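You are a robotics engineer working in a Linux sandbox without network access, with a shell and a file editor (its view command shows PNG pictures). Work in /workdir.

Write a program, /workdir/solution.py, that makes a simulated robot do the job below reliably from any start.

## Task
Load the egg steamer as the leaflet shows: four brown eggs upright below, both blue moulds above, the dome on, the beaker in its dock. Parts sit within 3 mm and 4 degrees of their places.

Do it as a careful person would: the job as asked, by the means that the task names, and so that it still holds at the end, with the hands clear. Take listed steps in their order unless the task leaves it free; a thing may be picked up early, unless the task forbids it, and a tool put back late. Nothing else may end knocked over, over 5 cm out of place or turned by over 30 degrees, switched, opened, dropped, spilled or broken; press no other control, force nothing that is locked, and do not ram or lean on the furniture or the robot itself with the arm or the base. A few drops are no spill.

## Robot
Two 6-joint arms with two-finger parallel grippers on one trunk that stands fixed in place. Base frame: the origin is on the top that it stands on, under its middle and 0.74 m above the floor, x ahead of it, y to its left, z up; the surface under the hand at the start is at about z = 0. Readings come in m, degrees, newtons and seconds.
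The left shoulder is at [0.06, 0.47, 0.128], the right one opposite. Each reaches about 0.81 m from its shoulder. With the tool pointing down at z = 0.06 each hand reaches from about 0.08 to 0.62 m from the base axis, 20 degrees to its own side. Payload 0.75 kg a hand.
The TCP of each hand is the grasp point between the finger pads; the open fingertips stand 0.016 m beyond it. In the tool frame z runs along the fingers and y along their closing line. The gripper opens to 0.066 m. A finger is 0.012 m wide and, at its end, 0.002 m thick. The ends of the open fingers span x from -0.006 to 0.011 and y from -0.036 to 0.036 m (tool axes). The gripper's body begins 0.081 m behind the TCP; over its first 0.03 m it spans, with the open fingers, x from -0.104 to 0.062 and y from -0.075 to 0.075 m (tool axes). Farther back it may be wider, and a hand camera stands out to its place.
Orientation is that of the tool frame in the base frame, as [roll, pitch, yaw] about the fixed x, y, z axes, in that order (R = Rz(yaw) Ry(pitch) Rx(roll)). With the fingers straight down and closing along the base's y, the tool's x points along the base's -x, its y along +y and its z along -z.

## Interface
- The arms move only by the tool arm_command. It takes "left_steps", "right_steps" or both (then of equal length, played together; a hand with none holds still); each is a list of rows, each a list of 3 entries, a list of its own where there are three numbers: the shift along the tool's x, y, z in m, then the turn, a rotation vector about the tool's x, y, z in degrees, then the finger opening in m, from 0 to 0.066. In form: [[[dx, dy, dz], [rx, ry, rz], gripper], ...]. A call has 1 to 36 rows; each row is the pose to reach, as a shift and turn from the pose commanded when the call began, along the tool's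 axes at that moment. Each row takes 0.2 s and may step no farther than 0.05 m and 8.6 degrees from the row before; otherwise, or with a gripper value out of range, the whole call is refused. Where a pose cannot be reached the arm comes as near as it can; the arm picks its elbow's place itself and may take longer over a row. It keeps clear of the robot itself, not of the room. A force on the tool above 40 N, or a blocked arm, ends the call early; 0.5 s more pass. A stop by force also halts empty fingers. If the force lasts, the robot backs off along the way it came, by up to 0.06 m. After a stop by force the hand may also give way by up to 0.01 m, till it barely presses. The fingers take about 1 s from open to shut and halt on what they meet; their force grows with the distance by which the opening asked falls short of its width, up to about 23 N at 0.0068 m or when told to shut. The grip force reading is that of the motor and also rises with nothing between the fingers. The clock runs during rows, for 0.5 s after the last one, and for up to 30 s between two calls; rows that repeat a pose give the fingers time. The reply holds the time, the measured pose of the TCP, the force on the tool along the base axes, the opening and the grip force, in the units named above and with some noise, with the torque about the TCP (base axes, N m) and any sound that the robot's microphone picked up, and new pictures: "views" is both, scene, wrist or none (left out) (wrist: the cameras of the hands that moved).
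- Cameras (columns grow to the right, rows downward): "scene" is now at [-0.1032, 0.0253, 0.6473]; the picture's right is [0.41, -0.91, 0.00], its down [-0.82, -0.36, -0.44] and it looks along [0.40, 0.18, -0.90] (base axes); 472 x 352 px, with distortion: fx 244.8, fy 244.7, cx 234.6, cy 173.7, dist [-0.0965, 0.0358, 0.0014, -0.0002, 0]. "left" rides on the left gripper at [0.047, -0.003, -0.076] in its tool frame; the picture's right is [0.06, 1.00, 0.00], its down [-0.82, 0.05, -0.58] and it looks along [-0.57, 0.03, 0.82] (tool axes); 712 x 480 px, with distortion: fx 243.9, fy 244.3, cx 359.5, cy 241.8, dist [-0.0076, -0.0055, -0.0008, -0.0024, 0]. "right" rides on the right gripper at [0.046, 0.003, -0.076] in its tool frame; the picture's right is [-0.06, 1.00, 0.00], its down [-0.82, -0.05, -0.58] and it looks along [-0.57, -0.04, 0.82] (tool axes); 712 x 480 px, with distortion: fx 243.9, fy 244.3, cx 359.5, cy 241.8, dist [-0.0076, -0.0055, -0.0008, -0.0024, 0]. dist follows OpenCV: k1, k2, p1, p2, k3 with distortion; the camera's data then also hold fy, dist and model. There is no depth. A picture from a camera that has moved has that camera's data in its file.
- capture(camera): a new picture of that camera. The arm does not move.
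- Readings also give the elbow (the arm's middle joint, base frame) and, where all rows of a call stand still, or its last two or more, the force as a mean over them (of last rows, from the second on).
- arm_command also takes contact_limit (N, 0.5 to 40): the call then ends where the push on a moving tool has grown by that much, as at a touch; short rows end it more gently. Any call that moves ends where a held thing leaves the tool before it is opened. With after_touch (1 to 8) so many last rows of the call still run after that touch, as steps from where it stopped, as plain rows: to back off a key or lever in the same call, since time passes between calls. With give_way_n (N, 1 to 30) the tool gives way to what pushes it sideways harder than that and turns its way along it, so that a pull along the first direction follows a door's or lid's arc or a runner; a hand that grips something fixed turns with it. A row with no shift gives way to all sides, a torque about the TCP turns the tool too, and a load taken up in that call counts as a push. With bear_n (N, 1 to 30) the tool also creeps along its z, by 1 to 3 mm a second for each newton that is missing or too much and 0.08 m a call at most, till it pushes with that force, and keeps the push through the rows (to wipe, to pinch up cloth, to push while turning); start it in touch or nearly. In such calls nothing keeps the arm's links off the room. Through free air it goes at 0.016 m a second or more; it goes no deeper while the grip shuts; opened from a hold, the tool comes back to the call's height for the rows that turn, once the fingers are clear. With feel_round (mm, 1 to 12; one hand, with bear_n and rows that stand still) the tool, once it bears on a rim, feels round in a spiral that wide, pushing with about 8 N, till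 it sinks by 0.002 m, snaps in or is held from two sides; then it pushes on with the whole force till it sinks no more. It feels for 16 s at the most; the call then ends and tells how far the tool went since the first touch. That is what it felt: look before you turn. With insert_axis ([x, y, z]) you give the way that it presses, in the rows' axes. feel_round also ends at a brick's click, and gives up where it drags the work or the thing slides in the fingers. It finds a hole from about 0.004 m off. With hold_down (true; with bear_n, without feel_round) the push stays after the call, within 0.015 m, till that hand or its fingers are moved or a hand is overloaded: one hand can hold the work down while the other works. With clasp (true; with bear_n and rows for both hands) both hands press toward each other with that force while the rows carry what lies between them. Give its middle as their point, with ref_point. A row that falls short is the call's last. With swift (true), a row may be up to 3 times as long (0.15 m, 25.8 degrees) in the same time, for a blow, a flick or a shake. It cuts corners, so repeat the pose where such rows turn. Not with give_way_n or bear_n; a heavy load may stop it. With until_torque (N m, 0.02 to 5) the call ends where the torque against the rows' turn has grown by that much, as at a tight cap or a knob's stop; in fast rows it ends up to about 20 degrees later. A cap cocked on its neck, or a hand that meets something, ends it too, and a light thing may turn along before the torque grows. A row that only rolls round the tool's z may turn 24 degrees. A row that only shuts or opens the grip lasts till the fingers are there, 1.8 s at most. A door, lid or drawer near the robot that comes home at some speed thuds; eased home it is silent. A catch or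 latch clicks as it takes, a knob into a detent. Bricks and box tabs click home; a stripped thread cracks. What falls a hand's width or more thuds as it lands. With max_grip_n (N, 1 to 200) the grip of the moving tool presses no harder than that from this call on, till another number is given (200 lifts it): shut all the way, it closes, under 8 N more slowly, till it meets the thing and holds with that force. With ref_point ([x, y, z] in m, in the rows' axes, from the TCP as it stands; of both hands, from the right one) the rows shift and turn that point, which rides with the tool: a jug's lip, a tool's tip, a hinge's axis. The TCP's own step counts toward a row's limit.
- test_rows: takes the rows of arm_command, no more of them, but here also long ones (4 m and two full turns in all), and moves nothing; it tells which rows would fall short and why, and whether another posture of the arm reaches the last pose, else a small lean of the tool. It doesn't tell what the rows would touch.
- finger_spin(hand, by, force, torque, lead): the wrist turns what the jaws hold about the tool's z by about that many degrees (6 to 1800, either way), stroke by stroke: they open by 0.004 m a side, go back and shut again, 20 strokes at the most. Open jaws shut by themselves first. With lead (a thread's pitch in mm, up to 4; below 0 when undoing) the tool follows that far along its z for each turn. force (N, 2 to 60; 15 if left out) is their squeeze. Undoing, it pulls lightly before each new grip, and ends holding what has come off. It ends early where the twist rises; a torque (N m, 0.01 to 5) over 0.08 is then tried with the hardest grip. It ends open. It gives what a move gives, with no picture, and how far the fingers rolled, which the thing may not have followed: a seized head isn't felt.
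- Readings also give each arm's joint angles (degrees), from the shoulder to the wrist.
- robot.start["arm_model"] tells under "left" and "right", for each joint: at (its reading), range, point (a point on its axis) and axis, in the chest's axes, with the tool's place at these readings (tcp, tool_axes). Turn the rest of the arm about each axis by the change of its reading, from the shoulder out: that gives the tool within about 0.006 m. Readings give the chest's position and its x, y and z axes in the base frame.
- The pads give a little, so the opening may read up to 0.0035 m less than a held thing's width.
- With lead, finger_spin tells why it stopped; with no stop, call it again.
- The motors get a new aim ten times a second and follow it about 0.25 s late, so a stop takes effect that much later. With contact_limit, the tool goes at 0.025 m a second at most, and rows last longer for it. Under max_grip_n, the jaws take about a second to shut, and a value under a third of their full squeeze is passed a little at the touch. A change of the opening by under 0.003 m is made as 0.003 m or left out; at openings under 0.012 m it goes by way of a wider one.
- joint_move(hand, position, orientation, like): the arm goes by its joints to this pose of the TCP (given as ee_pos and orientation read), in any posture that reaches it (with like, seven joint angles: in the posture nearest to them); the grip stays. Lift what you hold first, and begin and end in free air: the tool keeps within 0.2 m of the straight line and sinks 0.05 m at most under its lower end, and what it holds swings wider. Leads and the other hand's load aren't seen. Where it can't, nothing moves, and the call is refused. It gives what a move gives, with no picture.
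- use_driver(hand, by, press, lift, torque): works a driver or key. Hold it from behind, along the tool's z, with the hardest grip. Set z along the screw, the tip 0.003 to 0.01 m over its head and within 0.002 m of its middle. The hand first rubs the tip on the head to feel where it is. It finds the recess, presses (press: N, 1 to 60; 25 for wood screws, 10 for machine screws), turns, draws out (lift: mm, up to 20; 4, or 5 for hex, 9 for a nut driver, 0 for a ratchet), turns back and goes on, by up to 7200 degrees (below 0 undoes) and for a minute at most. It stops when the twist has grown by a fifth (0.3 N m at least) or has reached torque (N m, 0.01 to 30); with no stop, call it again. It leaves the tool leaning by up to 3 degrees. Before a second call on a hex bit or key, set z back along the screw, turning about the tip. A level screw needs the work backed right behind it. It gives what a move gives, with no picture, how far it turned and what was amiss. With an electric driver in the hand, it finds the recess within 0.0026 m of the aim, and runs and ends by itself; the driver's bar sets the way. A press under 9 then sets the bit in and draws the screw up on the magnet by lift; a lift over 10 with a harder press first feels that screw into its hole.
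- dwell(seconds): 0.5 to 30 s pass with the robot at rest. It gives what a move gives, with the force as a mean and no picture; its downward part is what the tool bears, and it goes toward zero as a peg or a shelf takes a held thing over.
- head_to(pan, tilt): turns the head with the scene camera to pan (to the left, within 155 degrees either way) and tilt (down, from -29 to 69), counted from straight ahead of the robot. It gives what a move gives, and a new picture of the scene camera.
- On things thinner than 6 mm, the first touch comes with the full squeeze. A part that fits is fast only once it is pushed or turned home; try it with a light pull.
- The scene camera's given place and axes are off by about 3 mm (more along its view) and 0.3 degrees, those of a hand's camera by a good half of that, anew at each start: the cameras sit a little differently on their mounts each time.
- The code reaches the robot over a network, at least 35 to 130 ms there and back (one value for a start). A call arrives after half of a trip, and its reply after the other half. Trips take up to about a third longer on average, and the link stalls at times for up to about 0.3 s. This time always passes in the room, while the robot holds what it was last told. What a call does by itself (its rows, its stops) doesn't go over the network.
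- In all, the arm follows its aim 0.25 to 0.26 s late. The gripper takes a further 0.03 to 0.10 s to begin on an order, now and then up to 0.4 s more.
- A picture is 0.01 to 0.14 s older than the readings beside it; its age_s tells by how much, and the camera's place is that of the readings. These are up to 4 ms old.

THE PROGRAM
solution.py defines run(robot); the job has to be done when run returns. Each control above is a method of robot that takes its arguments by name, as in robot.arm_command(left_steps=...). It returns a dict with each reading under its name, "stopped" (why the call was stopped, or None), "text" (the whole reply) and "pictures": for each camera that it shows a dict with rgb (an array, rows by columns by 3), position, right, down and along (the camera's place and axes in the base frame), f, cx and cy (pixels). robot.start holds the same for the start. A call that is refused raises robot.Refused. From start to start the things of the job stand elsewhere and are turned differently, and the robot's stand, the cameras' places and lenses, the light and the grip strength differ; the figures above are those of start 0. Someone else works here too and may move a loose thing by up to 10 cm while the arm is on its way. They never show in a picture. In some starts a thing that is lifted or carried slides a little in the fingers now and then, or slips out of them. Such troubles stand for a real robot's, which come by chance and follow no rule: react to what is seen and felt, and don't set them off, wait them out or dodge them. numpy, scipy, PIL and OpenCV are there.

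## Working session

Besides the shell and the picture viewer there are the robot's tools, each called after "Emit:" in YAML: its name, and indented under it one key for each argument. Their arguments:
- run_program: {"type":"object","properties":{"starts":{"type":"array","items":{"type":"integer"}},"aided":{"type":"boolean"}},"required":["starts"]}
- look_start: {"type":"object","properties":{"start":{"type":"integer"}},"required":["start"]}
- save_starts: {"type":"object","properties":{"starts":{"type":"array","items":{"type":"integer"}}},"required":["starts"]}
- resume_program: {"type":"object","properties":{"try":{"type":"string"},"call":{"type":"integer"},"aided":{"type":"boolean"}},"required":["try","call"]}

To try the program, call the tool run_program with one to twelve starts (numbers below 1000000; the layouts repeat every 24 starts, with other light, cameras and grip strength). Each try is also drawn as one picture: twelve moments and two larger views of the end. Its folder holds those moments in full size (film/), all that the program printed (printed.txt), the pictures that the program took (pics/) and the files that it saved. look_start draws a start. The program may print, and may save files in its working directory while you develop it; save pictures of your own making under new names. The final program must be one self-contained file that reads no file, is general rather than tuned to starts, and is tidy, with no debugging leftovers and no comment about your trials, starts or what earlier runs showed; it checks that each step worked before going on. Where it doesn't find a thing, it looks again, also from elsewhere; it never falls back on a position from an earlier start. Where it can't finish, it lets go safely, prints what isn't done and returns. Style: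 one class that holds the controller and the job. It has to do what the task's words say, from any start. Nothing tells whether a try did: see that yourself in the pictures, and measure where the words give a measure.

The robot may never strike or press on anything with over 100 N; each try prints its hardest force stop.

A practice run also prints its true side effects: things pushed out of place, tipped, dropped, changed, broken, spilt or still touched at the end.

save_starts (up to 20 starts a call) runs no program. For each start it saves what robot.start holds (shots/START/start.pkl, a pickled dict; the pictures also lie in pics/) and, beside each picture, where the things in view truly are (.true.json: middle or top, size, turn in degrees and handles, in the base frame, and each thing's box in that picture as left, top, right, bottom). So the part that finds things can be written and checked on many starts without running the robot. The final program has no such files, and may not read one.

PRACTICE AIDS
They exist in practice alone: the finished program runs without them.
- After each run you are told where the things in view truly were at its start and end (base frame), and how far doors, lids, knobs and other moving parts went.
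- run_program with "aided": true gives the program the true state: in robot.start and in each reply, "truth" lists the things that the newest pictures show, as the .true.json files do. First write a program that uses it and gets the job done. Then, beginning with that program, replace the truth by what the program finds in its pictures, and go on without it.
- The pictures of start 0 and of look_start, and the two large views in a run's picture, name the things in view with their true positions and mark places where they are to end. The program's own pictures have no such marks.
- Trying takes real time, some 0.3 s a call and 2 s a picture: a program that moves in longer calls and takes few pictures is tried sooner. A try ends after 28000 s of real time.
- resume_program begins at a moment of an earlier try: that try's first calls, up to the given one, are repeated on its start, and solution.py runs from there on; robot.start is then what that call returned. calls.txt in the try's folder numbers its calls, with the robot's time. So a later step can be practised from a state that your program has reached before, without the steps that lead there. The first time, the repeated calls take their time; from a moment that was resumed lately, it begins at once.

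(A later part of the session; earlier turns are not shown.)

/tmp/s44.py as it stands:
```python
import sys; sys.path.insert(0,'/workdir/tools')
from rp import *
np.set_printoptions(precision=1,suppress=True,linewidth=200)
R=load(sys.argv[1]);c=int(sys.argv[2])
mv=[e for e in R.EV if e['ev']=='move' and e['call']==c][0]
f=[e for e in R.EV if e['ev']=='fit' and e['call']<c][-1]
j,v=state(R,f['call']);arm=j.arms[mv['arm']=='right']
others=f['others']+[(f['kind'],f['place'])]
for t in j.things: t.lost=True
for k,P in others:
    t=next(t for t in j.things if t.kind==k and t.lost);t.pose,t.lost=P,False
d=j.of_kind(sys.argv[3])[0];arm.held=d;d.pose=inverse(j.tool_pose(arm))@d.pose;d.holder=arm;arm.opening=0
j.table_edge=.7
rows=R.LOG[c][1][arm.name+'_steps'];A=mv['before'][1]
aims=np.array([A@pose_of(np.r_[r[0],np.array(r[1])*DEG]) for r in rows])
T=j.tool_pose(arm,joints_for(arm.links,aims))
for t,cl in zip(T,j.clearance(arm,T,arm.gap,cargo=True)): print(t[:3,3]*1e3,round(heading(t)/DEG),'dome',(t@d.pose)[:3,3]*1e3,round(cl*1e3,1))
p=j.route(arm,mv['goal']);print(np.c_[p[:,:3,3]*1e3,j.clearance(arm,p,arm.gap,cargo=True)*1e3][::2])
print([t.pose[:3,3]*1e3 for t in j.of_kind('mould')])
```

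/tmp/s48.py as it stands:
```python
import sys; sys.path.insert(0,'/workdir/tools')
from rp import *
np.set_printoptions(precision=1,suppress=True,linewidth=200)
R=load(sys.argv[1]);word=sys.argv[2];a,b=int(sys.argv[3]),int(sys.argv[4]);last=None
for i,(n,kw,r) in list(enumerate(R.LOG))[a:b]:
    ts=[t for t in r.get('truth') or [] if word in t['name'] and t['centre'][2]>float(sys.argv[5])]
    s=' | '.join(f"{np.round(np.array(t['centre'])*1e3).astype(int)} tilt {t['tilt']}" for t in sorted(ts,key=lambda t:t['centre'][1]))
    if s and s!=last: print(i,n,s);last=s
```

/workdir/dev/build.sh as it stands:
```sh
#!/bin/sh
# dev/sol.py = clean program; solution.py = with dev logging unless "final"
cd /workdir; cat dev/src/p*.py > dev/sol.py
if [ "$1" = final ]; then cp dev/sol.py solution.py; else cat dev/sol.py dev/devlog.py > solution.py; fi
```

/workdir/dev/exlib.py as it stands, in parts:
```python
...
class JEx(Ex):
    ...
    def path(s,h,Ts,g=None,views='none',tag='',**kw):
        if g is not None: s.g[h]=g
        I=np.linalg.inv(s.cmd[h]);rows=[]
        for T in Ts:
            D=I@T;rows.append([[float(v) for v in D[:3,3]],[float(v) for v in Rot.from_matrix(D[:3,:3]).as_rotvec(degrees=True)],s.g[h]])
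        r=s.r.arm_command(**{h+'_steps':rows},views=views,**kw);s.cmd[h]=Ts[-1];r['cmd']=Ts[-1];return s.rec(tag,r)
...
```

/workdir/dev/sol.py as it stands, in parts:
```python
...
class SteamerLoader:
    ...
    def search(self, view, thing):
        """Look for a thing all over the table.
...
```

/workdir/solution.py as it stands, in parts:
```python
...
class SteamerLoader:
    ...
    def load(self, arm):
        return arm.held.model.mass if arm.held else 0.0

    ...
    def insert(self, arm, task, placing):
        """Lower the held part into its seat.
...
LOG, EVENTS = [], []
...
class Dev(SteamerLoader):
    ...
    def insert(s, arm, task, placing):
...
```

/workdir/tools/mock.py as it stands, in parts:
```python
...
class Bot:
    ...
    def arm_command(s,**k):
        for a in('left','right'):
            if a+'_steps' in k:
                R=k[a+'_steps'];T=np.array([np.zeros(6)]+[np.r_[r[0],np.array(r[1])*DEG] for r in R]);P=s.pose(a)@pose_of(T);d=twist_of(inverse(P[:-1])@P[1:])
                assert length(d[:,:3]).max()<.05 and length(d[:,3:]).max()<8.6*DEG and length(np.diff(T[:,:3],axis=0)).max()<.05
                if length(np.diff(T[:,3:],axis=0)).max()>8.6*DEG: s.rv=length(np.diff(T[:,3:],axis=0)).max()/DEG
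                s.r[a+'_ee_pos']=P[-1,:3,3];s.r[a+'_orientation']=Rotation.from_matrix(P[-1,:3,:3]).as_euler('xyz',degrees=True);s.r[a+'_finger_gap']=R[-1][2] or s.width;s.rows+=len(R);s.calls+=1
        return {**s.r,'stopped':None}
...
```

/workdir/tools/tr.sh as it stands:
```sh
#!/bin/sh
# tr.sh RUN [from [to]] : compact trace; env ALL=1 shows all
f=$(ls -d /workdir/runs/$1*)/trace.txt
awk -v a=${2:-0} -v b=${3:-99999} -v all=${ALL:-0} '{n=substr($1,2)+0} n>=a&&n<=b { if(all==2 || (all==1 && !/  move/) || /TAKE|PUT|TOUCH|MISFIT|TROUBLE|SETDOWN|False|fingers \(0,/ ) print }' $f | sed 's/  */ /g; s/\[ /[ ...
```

```bash
cd /workdir; python /tmp/s48.py 041_start82 mould 190 260 0.1; sed -n 136,214p dev/src/p2_shapes.py
```

```text
199 arm_command [417 225 161] tilt 1
201 arm_command [368 224 145] tilt 1
203 arm_command [367 224 133] tilt 1
204 arm_command [368 224 128] tilt 1
205 arm_command [368 224 125] tilt 0
221 arm_command [368 224 125] tilt 0 | [375 246 190] tilt 1
223 arm_command [368 224 125] tilt 0 | [376 295 145] tilt 1
225 arm_command [368 224 125] tilt 0 | [376 296 133] tilt 1
226 arm_command [368 224 125] tilt 0 | [375 296 127] tilt 1
227 arm_command [368 224 125] tilt 0 | [376 296 125] tilt 0
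229 arm_command [368 224 125] tilt 0 | [375 295 125] tilt 0
245 arm_command [368 224 125] tilt 0 | [376 304 133] tilt 57
247 arm_command [368 224 125] tilt 0 | [375 304 133] tilt 58
248 arm_command [368 224 125] tilt 0 | [378 300 132] tilt 64
249 arm_command [368 224 125] tilt 0 | [378 301 133] tilt 67
250 arm_command [368 224 125] tilt 0 | [378 300 132] tilt 63
252 arm_command [368 224 125] tilt 0 | [378 298 132] tilt 59
254 arm_command [368 224 125] tilt 0 | [378 300 132] tilt 63
256 arm_command [368 224 125] tilt 0 | [378 298 132] tilt 60
258 arm_command [368 224 125] tilt 0 | [378 299 132] tilt 63
259 capture [368 224 125] tilt 0 | [378 300 132] tilt 63
    "rack": shape(
        edges([rim(TRAY, 3.8, ANY, (-1, 0)), rim(TRAY, 0.2, ANY, (0, 1))]
              + [rim(disc(19), z, tint, side, at) for at in RACK_HOLES
                 for z, tint, side in ((3.8, ANY, (0, 1)), (4.1, DARK, (-1, -0.25)), (0.4, ANY, (-1, 0)))]),
        edges([rim(TRAY, 2, ANY)] + [rim(disc(18.3), 2, ANY, at=at) for at in RACK_HOLES]),
        solids=[solid(TRAY, -0.3, 0), solid(disc(6), 4, 36), solid(disc(8), 36, 50)],
        glass=[solid(TRAY, 0, 4)],
        patches=[patch("grey", ring((64, 58, 20), 3)), patch("grey", ring((30, 3, 3), 3), 0.4),
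                 patch("grey", np.vstack([ring(disc(7), 2, at)[::4] for at in RACK_HOLES]), -1),
                 patch("grey", ring((82, 76, 32), 0), -0.5)],
        period=180),
    "tier": shape(
        edges([rim(TRAY, 63, DARK, FAR_SIDE), rim(TIER_INSIDE, 63, DARK, (-1, -0.15)),
               rim(TIER_INSIDE, 56.5, LIGHT, (-1, -0.3))]
              + [rim(disc(20.05), 60.85, DARK, (-1, -0.15), at) for at in TIER_RINGS]
              + [rim(disc(22.45), 60.85, LIGHT, (0.15, 1), at) for at in TIER_RINGS]
              + [rim(disc(22.45), 56.4, DARK, (0.4, 1), at) for at in TIER_RINGS]
              + [rim((25.25, 1.85, 1.85), 55.8, DARK, (-1, -0.1), (0, y)) for y in (-48, -40, -32, 32, 40, 48)]),
        edges([rim(disc(20), 58, ANY, at=at) for at in TIER_RINGS], [body([(TRAY, 0), (TRAY, 63)], DARK)]),
        solids=[solid(TRAY, 53, 55.8), solid(TRAY, 55.8, 63, 2.9), solid(disc(6.5), 55.8, 89)],
        glass=[solid(TRAY, 0, 53, 3)],
        patches=[patch("grey", ring((62, 56, 18), 62)), patch("grey", ring((34, 26, 10), 60)),
                 patch("grey", ring((84, 78, 34), 62), -0.7)],
        period=180, mass=0.12),
    "dome": shape(
        edges([rim((64, 58, 18), 0, ANY, (-1, -0.2))], [body([(DOME, 0), (DOME, 43)], ANY), body(DOME_KNOB, DARK)]),
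        edges([], [body([(DOME, 0), (DOME, 42)], ANY), body(DOME_KNOB, DARK)]),
        solids=[solid(disc(7), 45, 51), solid(disc(14), 51, 67)],
        glass=[solid(DOME, 0, 45)],
        patches=[patch("teal", ring((56, 50, 15), 25)), patch("black", ring(disc(6), 60), 0.7),
                 patch("teal", ring((88, 82, 32), 25), -0.5)],
        period=180, mass=0.09),
    "egg": shape(
        edges([], [body(EGG_LEVELS, WARM)]),
        solids=[solid(disc(14.5), 0, 8), solid(disc(19), 8, 16), solid(disc(21.7), 16, 46), solid(disc(17), 46, 56)],
        patches=[patch("shell", np.vstack([ring(disc(13), 28)[::2], ring(disc(5), 38)[::6], ring(disc(5), 18)[::6]])),
                 patch("brown", ring(disc(32), 28), -0.6)],
        mass=0.06, nod=4, lying=[(102, 22), (45, 21)]),
    "mould": shape(
        edges([rim(disc(21.8), 30, WARM, (0, 1)), rim(disc(21.7), 28.5, WARM, (-1, 0))],
              [body([(disc(18.3), 0), (disc(24.05), 30)], BLUE)]),
        edges([rim(disc(21), 29, WARM), rim(disc(18), 0, DARK, (0.25, 1))]),
        solids=[solid(disc(17), 0, 12), solid(disc(24), 24, 27), solid(disc(24), 27, 30, 2)],
        glass=[solid(disc(22), 10, 24)],
        patches=[patch("yolk or blue", ring(disc(13), 28)), patch("yolk or blue", ring(disc(34), 20), -0.6)],
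        mass=0.04, lying=[(79, 20.8)]),
    "beaker": shape(
        edges([rim(disc(15), 60, DARK), rim(disc(18.1), 60, LIGHT, (0.2, 1)), rim(disc(12.5), 4, BLUE)],
              [body(BEAKER_LEVELS, WARM)]),
        edges([rim(disc(13), 60, DARK)], [body(BEAKER_LEVELS, WARM)]),
        solids=[solid(disc(16), 0, 30, 3), solid(disc(18), 30, 60, 3)],
        patches=[patch("amber", np.vstack([ring(disc(9), z)[::3] for z in (15, 35, 55)])),
                 patch("amber", ring(disc(36), 35), -0.5)],
        mass=0.02, lying=[(87, 16.6)]),
    "holder": shape(
        edges([rim(HOLDER, 19, WARM, FAR_SIDE), rim(HOLDER, 0, WARM, NEAR_SIDE)]
              + [rim(disc(19), 19, DARK, FAR_SIDE, at) for at in HOLDER_HOLES]),
        solids=[solid(HOLDER, 0, 19)],
        patches=[patch("wood", ring((56, 56, 14), 19)), patch("wood", ring((72, 72, 20), 12), -1),
                 patch("wood", np.vstack([grid([0], range(-50, 51, 10), [19]), grid(range(-50, 51, 10), [0], [19])]))],
        period=90),
    "leaflet": shape(
        edges([], [(leaflet_points((-210, 210), (0, 265)) * MM, ANY)]),
        glass=[solid((150, 210, 1), 0, z + 24, at=(150 + LEAFLET_SLOPE * z, 0)) for z in range(0, 265, 24)],
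        patches=[patch("paper", leaflet_points(range(-200, 201, 40), range(10, 260, 40))),
                 patch("paper", leaflet_points((-228, 228), range(10, 260, 20)), -0.5),
                 patch("paper", grid([-15], range(-200, 201, 20), [0]), -0.5)],
        period=360),
}
MAST = np.array([solid(disc(53), 0, 40), solid(disc(42), 40, 85), solid(disc(32), 85, 200, at=(-10, 0)),
                 solid(disc(34), 200, 400, at=(-35, 0)), solid(disc(38), 400, 600, at=(-80, 0)),
                 solid(disc(90), 580, 800, at=(-130, 0))])
TURRET = np.array([solid(disc(104), 0, 25), solid(disc(68), 25, 165), solid((70, 50, 10), 0, 65, at=(-140, 0))])


def block_distances(blocks, points):
    """Signed level distance of points (... x blocks x 3) from the outline of each block."""
    x, y = (abs(points[..., axis] - blocks[:, axis]) - (blocks[:, 2 + axis] - blocks[:, 4]) for axis in (X, Y))
    return np.sqrt(np.maximum(x, 0) ** 2 + np.maximum(y, 0) ** 2) + np.minimum(np.maximum(x, y), 0) - blocks[:, 4]
```

```bash
cd /workdir; grep -n "^DOME\|^TRAY\|^TIER_INSIDE\|DOME =\|TRAY" dev/src/p2_shapes.py | head -5; python /tmp/s44.py 044_start82 243 dome | head -24; sed -n 240,246p runs/044_start82/calls.txt | cut -c1-160; python - <<'E'
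import sys; sys.path.insert(0,'/workdir/tools')
from rp import *
R=load('044_start82');kw=R.LOG[243][1]
src='''import numpy as np
from scipy.spatial.transform import Rotation as Ro
ROWS=%r
def P(r):
    T=np.eye(4);T[:3,3]=r[0];T[:3,:3]=Ro.from_rotvec(r[1],degrees=True).as_matrix();return T
def show(i,r):
    print(i,np.round(np.array(r['left_ee_pos'])*1e3,1),r['left_orientation'],[(t['name'][-5:],[round(c*1e3) for c in t['centre']],t['tilt']) for t in r.get('truth') or [] if any(w in t['name'] for w in('mould','dome','tier'))])
def run(robot):
    A=np.eye(4)
    for i,row in enumerate(ROWS):
        T=np.linalg.inv(A)@P(row);A=P(row)
        show(i,robot.arm_command(left_steps=[[T[:3,3].tolist(),Ro.from_matrix(T[:3,:3]).as_rotvec(degrees=True).tolist(),0.0]],views='scene',max_grip_n=200))
'''%(kw['left_steps'],)
open('/workdir/solution.py','w').write(src)
E
```

```text
95:TRAY, TIER_INSIDE = (71, 65, 25.2), (68.05, 62.05, 22.3)
96:PAN, PAN_INSIDE, DOME = (62.5, 56.5, 16.7), (59.9, 53.9, 14.1), (67, 61, 21)
104:DOME_KNOB = [(disc(14), 51.7), (disc(14), 63.5), (disc(11), 67)]
137:        edges([rim(TRAY, 3.8, ANY, (-1, 0)), rim(TRAY, 0.2, ANY, (0, 1))]
140:        edges([rim(TRAY, 2, ANY)] + [rim(disc(18.3), 2, ANY, at=at) for at in RACK_HOLES]),
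[207.7 213.2 235.9] 100 dome [208.4 209.6 171. ] 30.0
[219.8 215.3 235.7] 99 dome [219.9 212.5 170.8] 30.0
[238.  221.  235.7] 99 dome [238.2 218.3 170.8] 30.0
[258.2 227.4 235.7] 99 dome [258.5 224.6 170.9] 30.0
[278.9 233.9 235.8] 99 dome [279.3 231.2 170.9] 30.0
[299.1 240.4 235.9] 99 dome [299.7 237.7 171. ] 28.6
[317.9 246.4 236. ] 99 dome [318.6 243.7 171.1] 30.0
[334.7 251.7 236.1] 99 dome [335.5 249.  171.2] 30.0
[349.7 256.4 236.2] 99 dome [350.5 253.8 171.3] 30.0
[363.  260.7 236.3] 99 dome [363.9 258.1 171.4] 30.0
[367.7 263.3 226. ] 99 dome [368.3 261.  161.1] 24.1
[367.8 263.3 217.2] 99 dome [368.3 260.9 152.3] 15.6
[367.8 263.3 210.4] 99 dome [368.3 260.9 145.5] 9.7
[367.8 263.3 205.7] 99 dome [368.4 260.9 140.8] 6.5
[367.9 263.3 201.9] 99 dome [368.4 260.9 137. ] 5.7
[367.8 263.3 198.3] 99 dome [368.4 260.9 133.4] 5.8
[367.8 263.3 198.3] 99 dome [368.4 260.9 133.4] 5.8
[[207.2 214.2 210.   30. ]
 [207.2 214.2 230.   30. ]
 [220.4 218.4 230.   30. ]
 [246.9 226.7 230.   30. ]
 [273.4 235.  230.   28.6]
 [300.  243.3 230.   22.3]
 [326.5 251.6 230.   27.7]
240 399.6 s capture
241 406.5 s arm_command
242 406.6 s capture
243 410.8 s arm_command
244 410.9 s capture
245 412.6 s arm_command
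246 416.7 s arm_command
```

Emit:
resume_program:
  try: "044_start82"
  call: 242
  aided: true

```text
start 82: the program ran to its end; ended at 421 s after 17 calls; force stops 0; side effects: es dome is still touched; picture: runs/045_start82/film.png
truly, at the start (base frame, m): egg steamer base middle [0.368, 0.238, 0.031], turned -96.0 degrees; water pan middle [0.265, 0.435, 0.01], turned -90.0 degrees; egg rack middle [0.42, 0.44, 0.025], turned -90.0 degrees; brown egg middle [0.221, 0.262, 0.028], turned -22.0 degrees; brown egg middle [0.115, 0.207, 0.028], turned 154.0 degrees; brown egg middle [0.231, 0.011, 0.031], turned -90.0 degrees; brown egg middle [0.299, 0.011, 0.031], turned -90.0 degrees; upper tier middle [0.415, 0.024, 0.045], turned -98.0 degrees; blue egg bite mould middle [0.135, 0.126, 0.015], turned 63.0 degrees; blue egg bite mould middle [0.112, -0.021, 0.015], turned -37.0 degrees; steamer dome middle [0.299, 0.615, 0.034], turned 43.0 degrees; water beaker middle [0.16, 0.382, 0.03], turned 92.0 degrees; waffle iron base middle [0.382, -0.49, 0.045], turned -90.0 degrees; leaflet middle [0.619, -0.46, 0.133], turned -90.0 degrees; upper waffle plate middle [0.44, -0.305, 0.023], turned -90.0 degrees; clamp knob middle [0.21, -0.4, 0.011], turned -90.0 degrees
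truly, at the end (base frame, m): egg steamer base middle [0.368, 0.238, 0.031], turned -96.0 degrees; water pan middle [0.371, 0.261, 0.038], turned -96.0 degrees; egg rack middle [0.37, 0.261, 0.075], turned -96.0 degrees; brown egg middle [0.344, 0.298, 0.067], turned -10.0 degrees; brown egg middle [0.336, 0.23, 0.066], turned -54.0 degrees; upper tier middle [0.371, 0.26, 0.099], turned -96.0 degrees; blue egg bite mould middle [0.368, 0.224, 0.125], turned 79.0 degrees; blue egg bite mould middle [0.374, 0.304, 0.133], turned -44.0 degrees; steamer dome middle [0.373, 0.26, 0.165], turned -93.0 degrees; water beaker middle [0.16, 0.382, 0.03], turned 92.0 degrees; leaflet middle [0.614, 0.281, 0.133], turned -91.0 degrees; clamp knob middle [0.21, -0.4, 0.011], turned -90.0 degrees; waffle iron base middle [0.382, -0.49, 0.045], turned -90.0 degrees; pin cap middle [0.205, -0.34, 0.009], turned -90.0 degrees; wooden egg holder middle [0.264, 0.046, 0.01], turned -91.0 degrees; drip tray middle [0.267, -0.64, 0.01], turned -90.0 degrees
.9 232.3] [179.5, 11.7, 96.2] [(' tier', [371, 260, 99], 0), ('mould', [368, 225, 125], 0), ('mould', [375, 296, 125], 0), (' dome', [243, 213, 198], 15)]
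3 [257.4 223.4 232.5] [179.5, 11.7, 96.2] [(' tier', [371, 260, 99], 0), ('mould', [368, 225, 125], 0), ('mould', [375, 296, 125], 0), (' dome', [262, 219, 198], 15)]
4 [278.4 229.4 231.9] [179.1, 11.7, 96.0] [(' tier', [371, 260, 99], 0), ('mould', [368, 225, 125], 0), ('mould', [375, 296, 125], 0), (' dome', [283, 225, 198], 15)]
5 [298.7 236.5 232. ] [179.0, 11.7, 95.9] [(' tier', [371, 260, 99], 0), ('mould', [368, 225, 125], 0), ('mould', [375, 296, 125], 0), (' dome', [303, 232, 198], 15)]
6 [317.8 242.2 232.1] [179.0, 11.7, 95.9] [(' tier', [371, 260, 99], 0), ('mould', [368, 225, 125], 0), ('mould', [375, 296, 125], 0), (' dome', [322, 237, 198], 15)]
7 [334.1 246.9 232.1] [178.8, 11.7, 95.8] [(' tier', [371, 260, 99], 0), ('mould', [368, 225, 125], 0), ('mould', [375, 296, 125], 0), (' dome', [338, 242, 198], 15)]
8 [350.4 252.4 232.6] [178.5, 11.6, 95.7] [(' tier', [371, 260, 99], 0), ('mould', [368, 225, 125], 0), ('mould', [375, 296, 125], 0), (' dome', [354, 247, 199], 15)]
9 [363.7 256.8 232.5] [178.5, 11.6, 95.8] [(' tier', [371, 260, 99], 0), ('mould', [368, 225, 125], 0), ('mould', [375, 296, 125], 0), (' dome', [367, 251, 199], 15)]
10 [369.1 257.5 227.7] [178.4, 11.6, 95.7] [(' tier', [371, 260, 99], 0), ('mould', [368, 225, 125], 0), ('mould', [375, 296, 125], 0), (' dome', [373, 252, 194], 15)]
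11 [369.8 257.9 220. ] [178.3, 11.7, 95.7] [(' tier', [371, 260, 99], 0), ('mould', [368, 225, 125], 0), ('mould', [374, 298, 127], 7), (' dome', [373, 253, 186], 12)]
12 [370.3 258.  213.7] [178.0, 11.7, 95.2] [(' tier', [371, 260, 99], 0), ('mould', [368, 225, 125], 0), ('mould', [374, 301, 130], 23), (' dome', [373, 256, 179], 6)]
13 [371.  258.6 208.7] [178.0, 11.7, 95.4] [(' tier', [371, 260, 99], 0), ('mould', [368, 225, 125], 0), ('mould', [374, 303, 132], 34), (' dome', [374, 258, 175], 3)]
14 [370.6 259.5 203.8] [178.1, 11.5, 95.5] [(' tier', [371, 260, 99], 0), ('mould', [368, 225, 125], 0), ('mould', [373, 305, 133], 44), (' dome', [373, 259, 170], 1)]
15 [371.  259.5 199.7] [178.2, 11.4, 95.6] [(' tier', [371, 260, 99], 0), ('mould', [368, 224, 125], 0), ('mould', [374, 305, 133], 56), (' dome', [373, 260, 165], 1)]
16 [371.  259.5 199.5] [178.2, 11.4, 95.6] [(' tier', [371, 260, 99], 0), ('mould', [368, 224, 125], 0), ('mould', [374, 304, 133], 56), (' dome', [373, 260, 165], 1)]
```

```bash
cd /workdir; dev/build.sh; python /tmp/s48.py 044_start82 dome 238 246 0; n=$(grep -m1 "left the tool" runs/044_start98/trace.txt | sed 's/^\[\([0-9]*\).*/\1/'); ALL=2 C=200 tools/tr.sh 044_start98 $((n-4)) $((n+6)); python /tmp/s48.py 044_start98 tier $((n-4)) $((n+6)) 0; echo; for r in runs/03[4-9]* runs/04[0-4]*; do grep -B12 "left the tool" $r/trace.txt 2>/dev/null | grep -o "[a-z]*\* " | tail -1 | sed "s|^|$(basename $r) |"; done | tr '\n' ';'
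```

```text
238 arm_command [299 615  34] tilt 0
239 arm_command [299 615  63] tilt 0
241 arm_command [212 205 178] tilt 15
243 arm_command [373 260 166] tilt 1
245 arm_command [372 260 159] tilt 5
[177 t291] see l tier True n190 m0.75 s3 [0.8 -0.1 0.3 -0. 0. -0.] | true [411. -72. 45.] tilt 0 est-true [-1.5 -0.4 -0.5]
[178 t293] fingers (0, 200) gap 0.013 25.7
[179 t294] move l [409.7 -70.9 110.8] miss [-0.3 -0.3 -0.9] [0.3 0.2 -0.2] F [1.0, -1.2, -5.3]
[180 t294] see l tier* True n165 m0.78 s0 [0.2 -0. 0.2 -0.3 0.3 -0.1] | true [412. -72. 74.] tilt 0 est-true [-2.1 -0.5 0.7]
[180 t294] PUT left tier 0 0.0 0 effort 0.42 joints [-39.4 3.5 109.2 -15.9 40.4 31.1]
[181 t299] move l [432.9 319.4 171.6] miss [-7.5 -137.6 40.1] [-0.2 -0. 0.8] F [-2.2, 0.8, -0.7]
[181 t299] TROUBLE the left arm was stopped: stopped in row 14 (left hand): the held thing left the tool; the commanded pose is now the measured one
[182 t300] fingers (0.014,) gap 0.014 0.1
[183 t300] see S base True n197 m0.77 s1 [-1.8 3.9 -4.5 0.6 0.3 0.] 
[183 t300] see S holder True n126 m0.91 s1 [2.6 0. -4.9 -0.2 0.6 0.1] 
[183 t300] search S tier False [426. 181. 131.5] 90 [0.13, 0.12, 0.12]
[184 t307] move l [250. 469.9 270.] miss [-0.1 -0.8 -0.] [0.2 0.2 0.1] F [3.5, 0.1, 3.0]
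[185 t307] see S base True n198 m0.78 s2 [-1.6 3.9 -4.1 0.7 0.3 -0.1] 
[185 t307] see S holder True n126 m0.91 s1 [2.6 -0. -4.8 -0.1 0.6 0.1] 
[185 t307] search S tier False [426. 181. 131.5] 90 [0.13, 0.12, 0.11]
[186 t313] move l [403.6 158.9 240.] miss [-0.2 0.5 -1.7] [0.1 0.2 -0.] F [8.1, -7.9, 3.9]
[187 t313] see l base True n280 m0.82 s1 [0.6 -0. -1.3 0.1 0.1 0.] 
[187 t313] see l dome True n102 m0.74 s7 [-0.9 2. 2.1 0.6 -0.1 0.5] | true [388. 519. 34.] tilt 0 est-true [-5.5 -0.4 -0.5]
[187 t313] search l tier False [426. 180.9 131.5] 90 [0.11, 0.09, 0.08]
177 capture [411 -72  45] tilt 0
178 arm_command [412 -72  45] tilt 0
179 arm_command [412 -72  74] tilt 0
181 arm_command [472 125  80] tilt 47

034_start59 mould* ;037_start66 mould* ;038_start68 egg* ;040_start85 pan* ;044_start92 egg* ;044_start97 egg* ;044_start98 tier* ;
```

```bash
cd /workdir; python /tmp/s48.py 044_start97 "brown egg" 60 290 0.055 | awk '{print}' | cut -c1-170 | tail -22; tools/tr.sh 044_start97 | grep "PUT\|TROUBLE\|MISFIT egg " | cut -c1-150
```

```text
159 arm_command [356 225  73] tilt 3 | [415 233  67] tilt 0 | [345 291  67] tilt 0 | [405 301  67] tilt 1
160 arm_command [356 224  67] tilt 4 | [415 234  67] tilt 0 | [346 292  67] tilt 0 | [405 301  67] tilt 1
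171 capture [356 224  67] tilt 4 | [415 234  67] tilt 0 | [405 301  67] tilt 1
180 capture [356 224  67] tilt 4 | [415 234  67] tilt 0 | [346 292  67] tilt 0 | [405 301  67] tilt 1
182 capture [356 224  67] tilt 4 | [415 234  67] tilt 0 | [405 301  67] tilt 1
187 capture [356 224  67] tilt 4 | [415 234  67] tilt 0 | [346 292  67] tilt 0 | [405 301  67] tilt 1
192 capture [356 224  67] tilt 4 | [346 292  67] tilt 0
203 capture [356 224  67] tilt 4 | [415 234  67] tilt 0 | [346 292  67] tilt 0 | [405 301  67] tilt 1
209 capture [356 224  67] tilt 4 | [346 292  67] tilt 0 | [405 301  67] tilt 1
213 capture [356 224  67] tilt 4 | [415 234  67] tilt 0 | [346 292  67] tilt 0 | [405 301  67] tilt 1
216 capture [356 224  67] tilt 4 | [415 234  67] tilt 0 | [346 292  67] tilt 0
220 capture [356 224  67] tilt 4 | [415 234  67] tilt 0 | [346 292  67] tilt 0 | [405 301  67] tilt 1
225 capture [356 224  67] tilt 4 | [346 292  67] tilt 0
235 capture [356 224  67] tilt 4 | [415 234  67] tilt 0 | [346 292  67] tilt 0
238 capture [356 224  67] tilt 4 | [346 292  67] tilt 0
247 capture [356 224  67] tilt 4 | [415 234  67] tilt 0 | [346 292  67] tilt 0
249 capture [356 224  67] tilt 4 | [346 292  67] tilt 0
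265 capture [356 224  67] tilt 4 | [415 234  67] tilt 0 | [346 292  67] tilt 0 | [405 301  67] tilt 1
268 capture [356 224  67] tilt 4 | [346 292  67] tilt 0
270 capture [356 224  67] tilt 4 | [415 234  67] tilt 0 | [346 292  67] tilt 0
272 capture [356 224  67] tilt 4 | [346 292  67] tilt 0
276 capture [356 224  67] tilt 4 | [415 234  67] tilt 0 | [346 292  67] tilt 0
[22 t52] PUT left pan 0 0.015 0 effort 1.73 joints [-38.6 18.6 95.5 -0.7 65.7 -47.6]
[44 t78] PUT left rack 0 0.0 0 effort 0.03 joints [-32.3 9.2 103.7 -0.4 67.3 -26.2]
[68 t111] PUT left egg 3 0.0 0 effort 0.57 joints [-30.9 3.3 116.3 -1.5 60.5 -1.5]
[83 t139] MISFIT egg [0.2 0.7 0.7 0.] [-0.2 -0. 0.7 0.3 0.6] | true [346. 291. 67.] tilt 0 est-true [2.2 0.9 -0.6]
[93 t152] PUT left egg 0 0.0 0 effort 0.87 joints [-33.5 18.6 94.8 0.4 66.9 1.]
[107 t177] MISFIT egg [0.1 0. 2. 0.] [0.4 0.8 -0. 1.9 -0.7] | true [415. 234. 67.] tilt 0 est-true [3.1 0.6 -0.9]
[117 t192] PUT left egg 2 0.0 0 effort 0.91 joints [-25.6 11.2 105.9 -0.8 62.5 -33.7]
[131 t216] MISFIT egg [0.1 0.8 1.7 0.] [0.6 0.4 0.9 1.1 -1.4] | true [405. 301. 67.] tilt 1 est-true [2.2 0.5 -0.2]
[141 t229] PUT left egg 1 0.0 0 effort 0.87 joints [-39.3 11.5 105.3 -0.3 63.1 -55.9]
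[142 t235] TROUBLE the left arm was stopped: stopped in row 14 (left hand): the held thing left the tool; the commanded pose is now the measured one
[153 t253] PUT left egg 1 0.0 0 effort 2.82 joints [-58.2 38.3 81.9 38.6 105.4 38.8]
[167 t278] MISFIT egg [0.3 0.3 2.9 0.] [1.2 -0.1 -0.8 0.1 -2.9] | true [356. 224. 67.] tilt 4 est-true [3.1 0.3 -1.7]
[178 t294] PUT left tier 0 0.0 0 effort 0.15 joints [-32.3 -4.6 116. -1.3 48.9 4.]
[201 t332] PUT left mould 0 0.0 0 effort 0.01 joints [-36.5 11.6 91.9 0.6 77.4 13.5]
[223 t364] PUT left mould 1 0.0 0 effort 0.05 joints [-27.4 -4.2 112.5 -2. 61.4 10.4]
[245 t397] PUT left dome 0 0.0 0 effort 0.0 joints [-32.7 5.4 93.7 0.2 81. 2.9]
[268 t432] PUT left beaker 0 0.0 0 effort 0.61 joints [-51.5 39.3 66.1 20.8 96.5 42.4]
```

```bash
cd /workdir; python - <<'E'
import glob,re,collections
H=collections.defaultdict(list)
for f in sorted(glob.glob('runs/0[34]*/trace.txt')):
    if int(f[5:8])<35: continue
    for l in open(f):
        m=re.search(r'MISFIT egg \[\s*([-\d.]+)\s+([-\d.]+)\s+([-\d.]+).*tilt (\d+)',l)
        if m and float(m[1])<4: H[min(int(m[4]),7)].append(float(m[3]))
import numpy as np
for k in sorted(H): v=np.array(H[k]);print('true',k,'n',len(v),'est pct',np.percentile(v,[0,10,50,90,100]).round(1),'>2.5:',(v>2.5).sum(),'>2.8:',(v>2.8).sum(),'>3.3:',(v>3.3).sum())
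E
ALL=1 C=170 tools/tr.sh 044_start97 142 161 | grep -v "see . \(base\|holder\|rack\) "; sed -n 1,92p dev/src/p2_shapes.py | grep -n "def shape" -A34; grep -c "left the tool" runs/04[014]*/trace.txt runs/02[89]*/trace.txt runs/030*/trace.txt | grep -v ":0"
```

```text
true 0 n 93 est pct [0.1 0.4 0.9 1.9 4.1] >2.5: 2 >2.8: 2 >3.3: 1
true 1 n 101 est pct [0.1 0.4 1.1 2.5 3.6] >2.5: 9 >2.8: 5 >3.3: 2
true 2 n 21 est pct [0.1 1.  1.7 2.7 2.9] >2.5: 3 >2.8: 2 >3.3: 0
true 3 n 8 est pct [1.7 1.9 2.6 3.4 3.7] >2.5: 4 >2.8: 4 >3.3: 1
true 4 n 5 est pct [1.7 2.2 3.5 5.1 5.9] >2.5: 4 >2.8: 4 >3.3: 3
true 5 n 2 est pct [4.4 4.4 4.6 4.7 4.7] >2.5: 2 >2.8: 2 >3.3: 2
true 6 n 1 est pct [4.3 4.3 4.3 4.3 4.3] >2.5: 1 >2.8: 1 >3.3: 1
true 7 n 37 est pct [ 4.4 27.  45.2 75.8 80.7] >2.5: 37 >2.8: 37 >3.3: 37
[142 t235] TROUBLE the left arm was stopped: stopped in row 14 (left hand): the held thing left the tool; the commanded pose is now the measured one
[143 t236] fingers (0.0291,) gap 0.0294 0.0
[144 t236] search S egg True [211.6 105.9 0.] 0 [0.7, 0.7, 0.18]
[144 t236] CHOOSE egg left 0.67 cpu 0.1
[146 t242] STANCE TAKE egg 0 -> 107 129 | true [194. 128. 22.] tilt 101 est-true [3.1 -2.3 -0.3]
[146 t242] see l egg True n40 m0.89 s0 [0.1 -0. 0.1 0. -0.3 -0.5] | true [194. 128. 22.] tilt 101 est-true [3.1 -2.2 -0.3]
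[148 t247] see l egg True n40 m0.87 s2 [1.3 0.7 0.7 1.9 -1.9 -0.6] | true [194. 128. 22.] tilt 101 est-true [3.2 -2.1 -0.9]
[148 t247] TAKE left egg [213.6 104.4 28.3] joints [-87.7 7.4 140.9 91.7 35.8 -114.1] lean 47
[150 t249] see l egg True n40 m0.80 s3 [-0.4 -0.5 0.2 -0.3 -1.3 -0.5] | true [194. 128. 22.] tilt 101 est-true [3.2 -1.8 -0.3]
[151 t251] fingers (0, 13) gap 0.0417 10.9
[153 t253] see l egg* True n25 m0.85 s0 [1.3 -0.5 -0.4 -0.5 -1.9 0.] | true [195. 130. 51.] tilt 100 est-true [3.7 -2.3 -0.4]
[153 t253] PUT left egg 1 0.0 0 effort 2.82 joints [-58.2 38.3 81.9 38.6 105.4 38.8]
[157 t263] see l egg* True n24 m0.89 s2 [0.6 0.9 -0.6 1.7 -0.4 0.5] | true [356. 225. 91.] tilt 4 est-true [3.1 0.5 -0.8]
[160 t267] TOUCH 0.4
[161 t267] see l egg* True n25 m0.85 s2 [-1.7 1. -0.7 2.1 3.7 1.] | true [356. 224. 67.] tilt 4 est-true [3.3 0.6 -1.2]
[161 t267] MISFIT egg* [0.3 0.1 0.7 0.] [-0.2 -0.1 -0.3 0.6 0.4] | true [356. 224. 67.] tilt 4 est-true [3.3 0.6 -1.2]
75:def shape(near, far=None, solids=(), glass=(), patches=(), period=0.0, mass=0.05, nod=0.0, lying=()):
76-    """Near and far are the edges that show from close by, and from high above and afar.
77-
78-    Solids hide what lies behind them and glass doesn't. A period of 0 marks a round thing.
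79-    Nod is how far (degrees) a picture may deceive about its lean toward the camera.
80-    For a thing that may topple, lying lists its tilts and the heights of its middle then.
81-    """
82-    blocks = np.array([*solids, *glass])
83-    middle = frame((0, 0, blocks[:, 6].max() / 2))
84-    toppled = [frame((0, 0, height * MM), about(Z, turn * DEG) @ about(Y, tilt * DEG)) @ inverse(middle)
85-               for tilt, height in lying for turn in range(0, 360, 45)]
86-    return Record(near=near, far=far or near, solids=blocks[:len(solids)], blocks=blocks, patches=patches,
87-                  middle=middle, toppled=toppled, period=period * DEG, mass=mass, nod=nod * DEG,
88-                  height=blocks[:, 6].max(),
89-                  radius=(length(blocks[:, :2]) + length(blocks[:, 2:4] - blocks[:, 4:5]) + blocks[:, 4]).max(),
90-                  skin=np.vstack([outline(*block[2:5] / MM, z / MM, block[:2] / MM, step=15)[0]
91-                                  for block in blocks for z in block[5:7]]))
92-
runs/040_start85/trace.txt:1
runs/044_start66/trace.txt:1
runs/044_start92/trace.txt:1
runs/044_start96/trace.txt:1
runs/044_start97/trace.txt:1
runs/044_start98/trace.txt:1
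runs/030_start35/trace.txt:2grep: runs/02[89]*/trace.txt: No such file or directory
```

```bash
cd /workdir; grep -n "def best_fit" -B2 -A40 dev/src/p3_vision.py; sed -n 214,230p dev/src/p2_shapes.py; python - <<'E'
import sys; sys.path.insert(0,'/workdir/tools')
from rp import *
R=load('044_start98')
a=cv2.imread(R.pic[185])[40:220,120:360];b=cv2.imread(R.pic[187])
cv2.imwrite('/workdir/v/m1.png',np.hstack([cv2.resize(a,(640,480),interpolation=cv2.INTER_CUBIC),b]))
print([t for t in R.LOG[187][2]['truth'] if 'tier' in t['name']])
E
```

```text
215-
216-
217:def best_fit(view, model, guess, doubt, blockers, wide, hints=()):
218-    """The best fit from the guess itself, from the hints and, in a wide search, from other likely poses."""
219-    starts = [guess, *hints] + (likely_poses(view, model, guess, doubt, blockers) if wide else [])
220-    fits = [fit_edges(view, model, start, guess, doubt, blockers) for start in starts]
221-    fits = [fit for fit in fits if fit]
222-    most = max((fit.count for fit in fits), default=0)
223-    return max(fits, key=lambda fit: fit.match * (fit.count / most) ** 0.3 - 0.003 * fit.strain, default=None)
224-
225-
226-def colour_maps(view, camera):
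227-    """How well each pixel goes with each named colour. The table's own colour is the measure."""
228-    if view.colour_maps is None:
229-        logs = np.log(view.smooth + 8)
230-        tones = np.stack([logs[..., 0] - logs[..., 1], logs[..., 2] - logs[..., 1], logs[..., 1]], -1)
231-        top = grid(np.arange(0.03, 0.52, 0.01), np.arange(-0.3, 0.7, 0.01), [0])
232-        pixels = project(view, moved(inverse(camera), top))
233-        table = tones[cells(view, pixels[in_sight(view, pixels)])]
234-        if len(table) < 20:
235-            table = tones[::8, ::8].reshape(-1, 3)
236-        table = table[table[:, 1] - table[:, 0] >= np.median(table[:, 1] - table[:, 0])]
237-        tones -= np.median(table[table[:, 2] >= np.percentile(table[:, 2], 30)], 0)
238-        likeness = {}
239-        for name, (mean, width) in COLOURS.items():
240-            misses = (tones[..., None, :] - np.float32(mean)) / np.float32(width)
241-            likeness[name] = 1 / (1 + (misses ** 2).sum(-1).min(-1) / 8) ** 3
242-        rivalry = {name: sum(likeness[rival] for rival in RIVALS.get(name, ["table"])) for name in likeness}
243-        view.colour_maps = {name: 1.2 * like / (like + rivalry[name] + 0.2) for name, like in likeness.items()}
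244-    return view.colour_maps
245-
246-
247-def colour_scores(view, camera, model, poses):
248-    """How well the colours go with the thing at each of these poses in the base frame; 1 at best."""
249-    maps = colour_maps(view, camera)
250-    total = 0
251-    for colour, points, weight in model.patches:
252-        pixels = project(view, moved(inverse(camera) @ poses, points))
253-        total = total + weight * np.where(in_sight(view, pixels), maps[colour][cells(view, pixels)], 0.2).mean(-1)
254-    return total / sum(weight for _, _, weight in model.patches if weight > 0)
255-
256-
257-def colour_candidates(view, camera, model, spots, count):
    return np.sqrt(np.maximum(x, 0) ** 2 + np.maximum(y, 0) ** 2) + np.minimum(np.maximum(x, y), 0) - blocks[:, 4]


def distance_from(blocks, points):
    """Signed distance of points from the nearest of the blocks."""
    points = points[..., None, :]
    level = block_distances(blocks, points)
    level = np.maximum(level, -level - blocks[:, 7])
    upright = np.maximum(blocks[:, 5] - points[..., Z], points[..., Z] - blocks[:, 6])
    outside = np.sqrt(np.maximum(level, 0) ** 2 + np.maximum(upright, 0) ** 2)
    return (outside + np.minimum(np.maximum(level, upright), 0)).min(-1)


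def hidden_by(blocks, points, eye, margin):
    """Whether the blocks, grown by the margin, stand between each of the points and the eye."""
    points = points[:, None]
    sight = eye - points
[{'name': 'upper tier', 'centre': [0.472, 0.125, 0.08], 'size': [0.142, 0.13, 0.089], 'yaw': -112.0, 'tilt': 47, 'foot_top_z': [-0.001, 0.161]}]
```

View /workdir/v/m1.png

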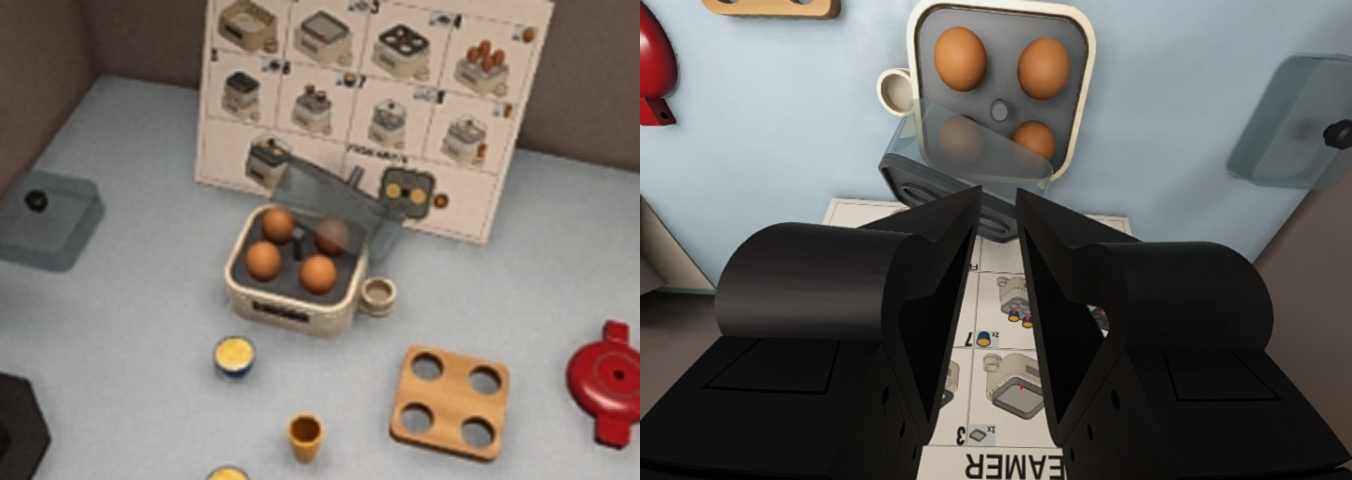

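```bash
cd /workdir; python - <<'E'
import glob,re,collections
import numpy as np
G=collections.defaultdict(list)
for f in sorted(glob.glob('runs/0[34]*/trace.txt')):
    if int(f[5:8])<34: continue
    z=None
    for l in open(f):
        m=re.search(r'TAKE \w+ egg \[\s*([-\d.]+)\s+([-\d.]+)\s+([-\d.]+).*lean (\d+)',l)
        if m: z=float(m[3]);ln=int(m[4])
        m=re.search(r'MISFIT egg \[\s*([-\d.]+)\s+([-\d.]+)\s+([-\d.]+).*tilt (\d+)',l)
        if m and float(m[1])<4 and int(m[4])<8:
            G[z>5].append((int(m[4]),float(m[3])))
            if int(m[4])>=3: print(f[5:-10],'from z',z,'hand lean',ln,'true',m[4],'est',m[3])
for k,v in G.items(): print('lifted' if k else 'table',collections.Counter(t for t,e in v))
E
sed -n 160,214p dev/src/p3_vision.py; sed -n 55,73p dev/src/p2_shapes.py
```

```text
035_start51 from z 66.3 hand lean 41 true 4 est 3.5
037_start56 from z 50.7 hand lean 12 true 5 est 4.4
037_start56 from z 47.3 hand lean 0 true 3 est 3.1
037_start62 from z 51.3 hand lean 20 true 4 est 3.9
037_start64 from z 46.9 hand lean 15 true 3 est 3.2
037_start64 from z 20.9 hand lean 39 true 4 est 1.7
037_start64 from z 3.4 hand lean 17 true 7 est 4.4
037_start64 from z 36.6 hand lean 6 true 4 est 5.9
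037_start64 from z 36.1 hand lean 7 true 3 est 1.7
038_start68 from z -0.0 hand lean 0 true 3 est 2.
038_start70 from z 3.0 hand lean 12 true 3 est 2.2
039_start71 from z 3.0 hand lean 24 true 3 est 2.1
040_start75 from z -0.0 hand lean 0 true 3 est 3.
040_start84 from z 3.0 hand lean 24 true 6 est 4.3
041_start84 from z 3.0 hand lean 24 true 3 est 3.7
044_start96 from z 0.0 hand lean 12 true 5 est 4.7
044_start97 from z 28.3 hand lean 47 true 4 est 2.9
table Counter({1: 116, 0: 114, 2: 15, 3: 5, 7: 1, 6: 1, 5: 1})
lifted Counter({2: 9, 1: 7, 4: 5, 3: 3, 5: 1, 0: 1})


def edge_map(view):
    """For each of a few ways that an edge can run, every pixel's distance from the nearest such edge."""
    if view.edge_map is None:
        soft = cv2.GaussianBlur(view.smooth, (0, 0), 0.8)
        slopes = np.stack([cv2.Sobel(soft, -1, 1, 0), cv2.Sobel(soft, -1, 0, 1)])
        strongest = (slopes ** 2).sum(0).argmax(-1)
        dx, dy = np.take_along_axis(slopes, strongest[None, ..., None], -1)[..., 0]
        edges = cv2.Canny((4 * dx).astype(np.int16), (4 * dy).astype(np.int16), 18 * view.faintest, 32 * view.faintest,
                          L2gradient=True) > 0
        rows, columns = np.nonzero(edges & (view.masked == 0))
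        ways = np.arctan2(dy[rows, columns], dx[rows, columns])
        view.edge_map = np.empty((EDGE_WAYS, *edges.shape), np.float32)
        for index in range(EDGE_WAYS):
            alike = abs(wrapped(ways - index * np.pi / EDGE_WAYS, np.pi)) < 20 * DEG
            blank = np.ones(edges.shape, np.uint8)
            blank[rows[alike], columns[alike]] = 0
            view.edge_map[index] = cv2.distanceTransform(blank, cv2.DIST_L2, 3)
    return view.edge_map


def likely_poses(view, model, guess, doubt, blockers, count=4):
    """A few poses within the doubt about the guess at which the thing's edges lie near the picture's."""
    points, ways, _ = visible_edges(view, model, guess, blockers)
    if len(points) < 12:
        return []
    random = np.random.default_rng(0)
    chosen = random.permutation(len(points))[:110]
    points = points[chosen]
    normals = edge_normals(view, guess, points, ways[chosen])[1]
    layers = np.round(np.arctan2(normals[:, 1], normals[:, 0]) / np.pi * EDGE_WAYS).astype(int) % EDGE_WAYS
    root = np.linalg.cholesky(doubt).T

    def rate(draws, tolerance):
        pixels = project(view, moved(guess @ pose_of(draws @ root), points))
        near = 1 / (1 + (edge_map(view)[(layers, *cells(view, pixels))] / tolerance) ** 2)
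        return np.where(in_sight(view, pixels), near, 0.3).mean(-1) - 0.003 * (draws ** 2).sum(-1), pixels

    def distinct_best(scores, pixels, number, apart):
        best = []
        while len(best) < number and scores.max() > -1:
            best.append(scores.argmax())
            scores = np.where(length(pixels[:, ::10] - pixels[best[-1], ::10]).mean(-1) < apart, -1, scores)
        return best

    draws = 1.2 * random.standard_normal((2000, 6))
    scores, pixels = rate(draws, 3.0)
    sway = max(length(pixels - pixels.mean(0)).mean(), 2.0)
    draws = draws[distinct_best(scores, pixels, 10, 3.0)]
    for size, tolerance in zip(np.geomspace(0.5, min(0.2, 1.5 / sway), 5), (3.0, 2.5, 2.0, 1.5, 1.2)):
        trials = draws[:, None] + size * np.vstack([np.zeros(6), random.standard_normal((49, 6))])
        scores = rate(trials.reshape(-1, 6), tolerance)[0].reshape(len(draws), -1)
        draws = trials[np.arange(len(draws)), scores.argmax(1)]
    return list(guess @ pose_of(draws[distinct_best(*rate(draws, 1.2), count, 1.5)] @ root))


def solid(size, bottom, top, wall=SOLID, at=(0, 0)):
    """An upright rounded block, or a tube if it has a wall."""
    return np.array([*at, *size, bottom, top, wall]) * MM


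def patch(colour, points, weight=1.0):
    """Points that show a colour or, with a weight below zero, don't."""
    return colour, np.array(points, float) * MM, weight


def ring(size, z, at=(0, 0)):
    return outline(*size, z, at, step=20)[0] / MM


def edges(rims=(), bodies=()):
    return Record(rims=np.vstack([np.zeros((0, 11)), *rims]), bodies=bodies)
```

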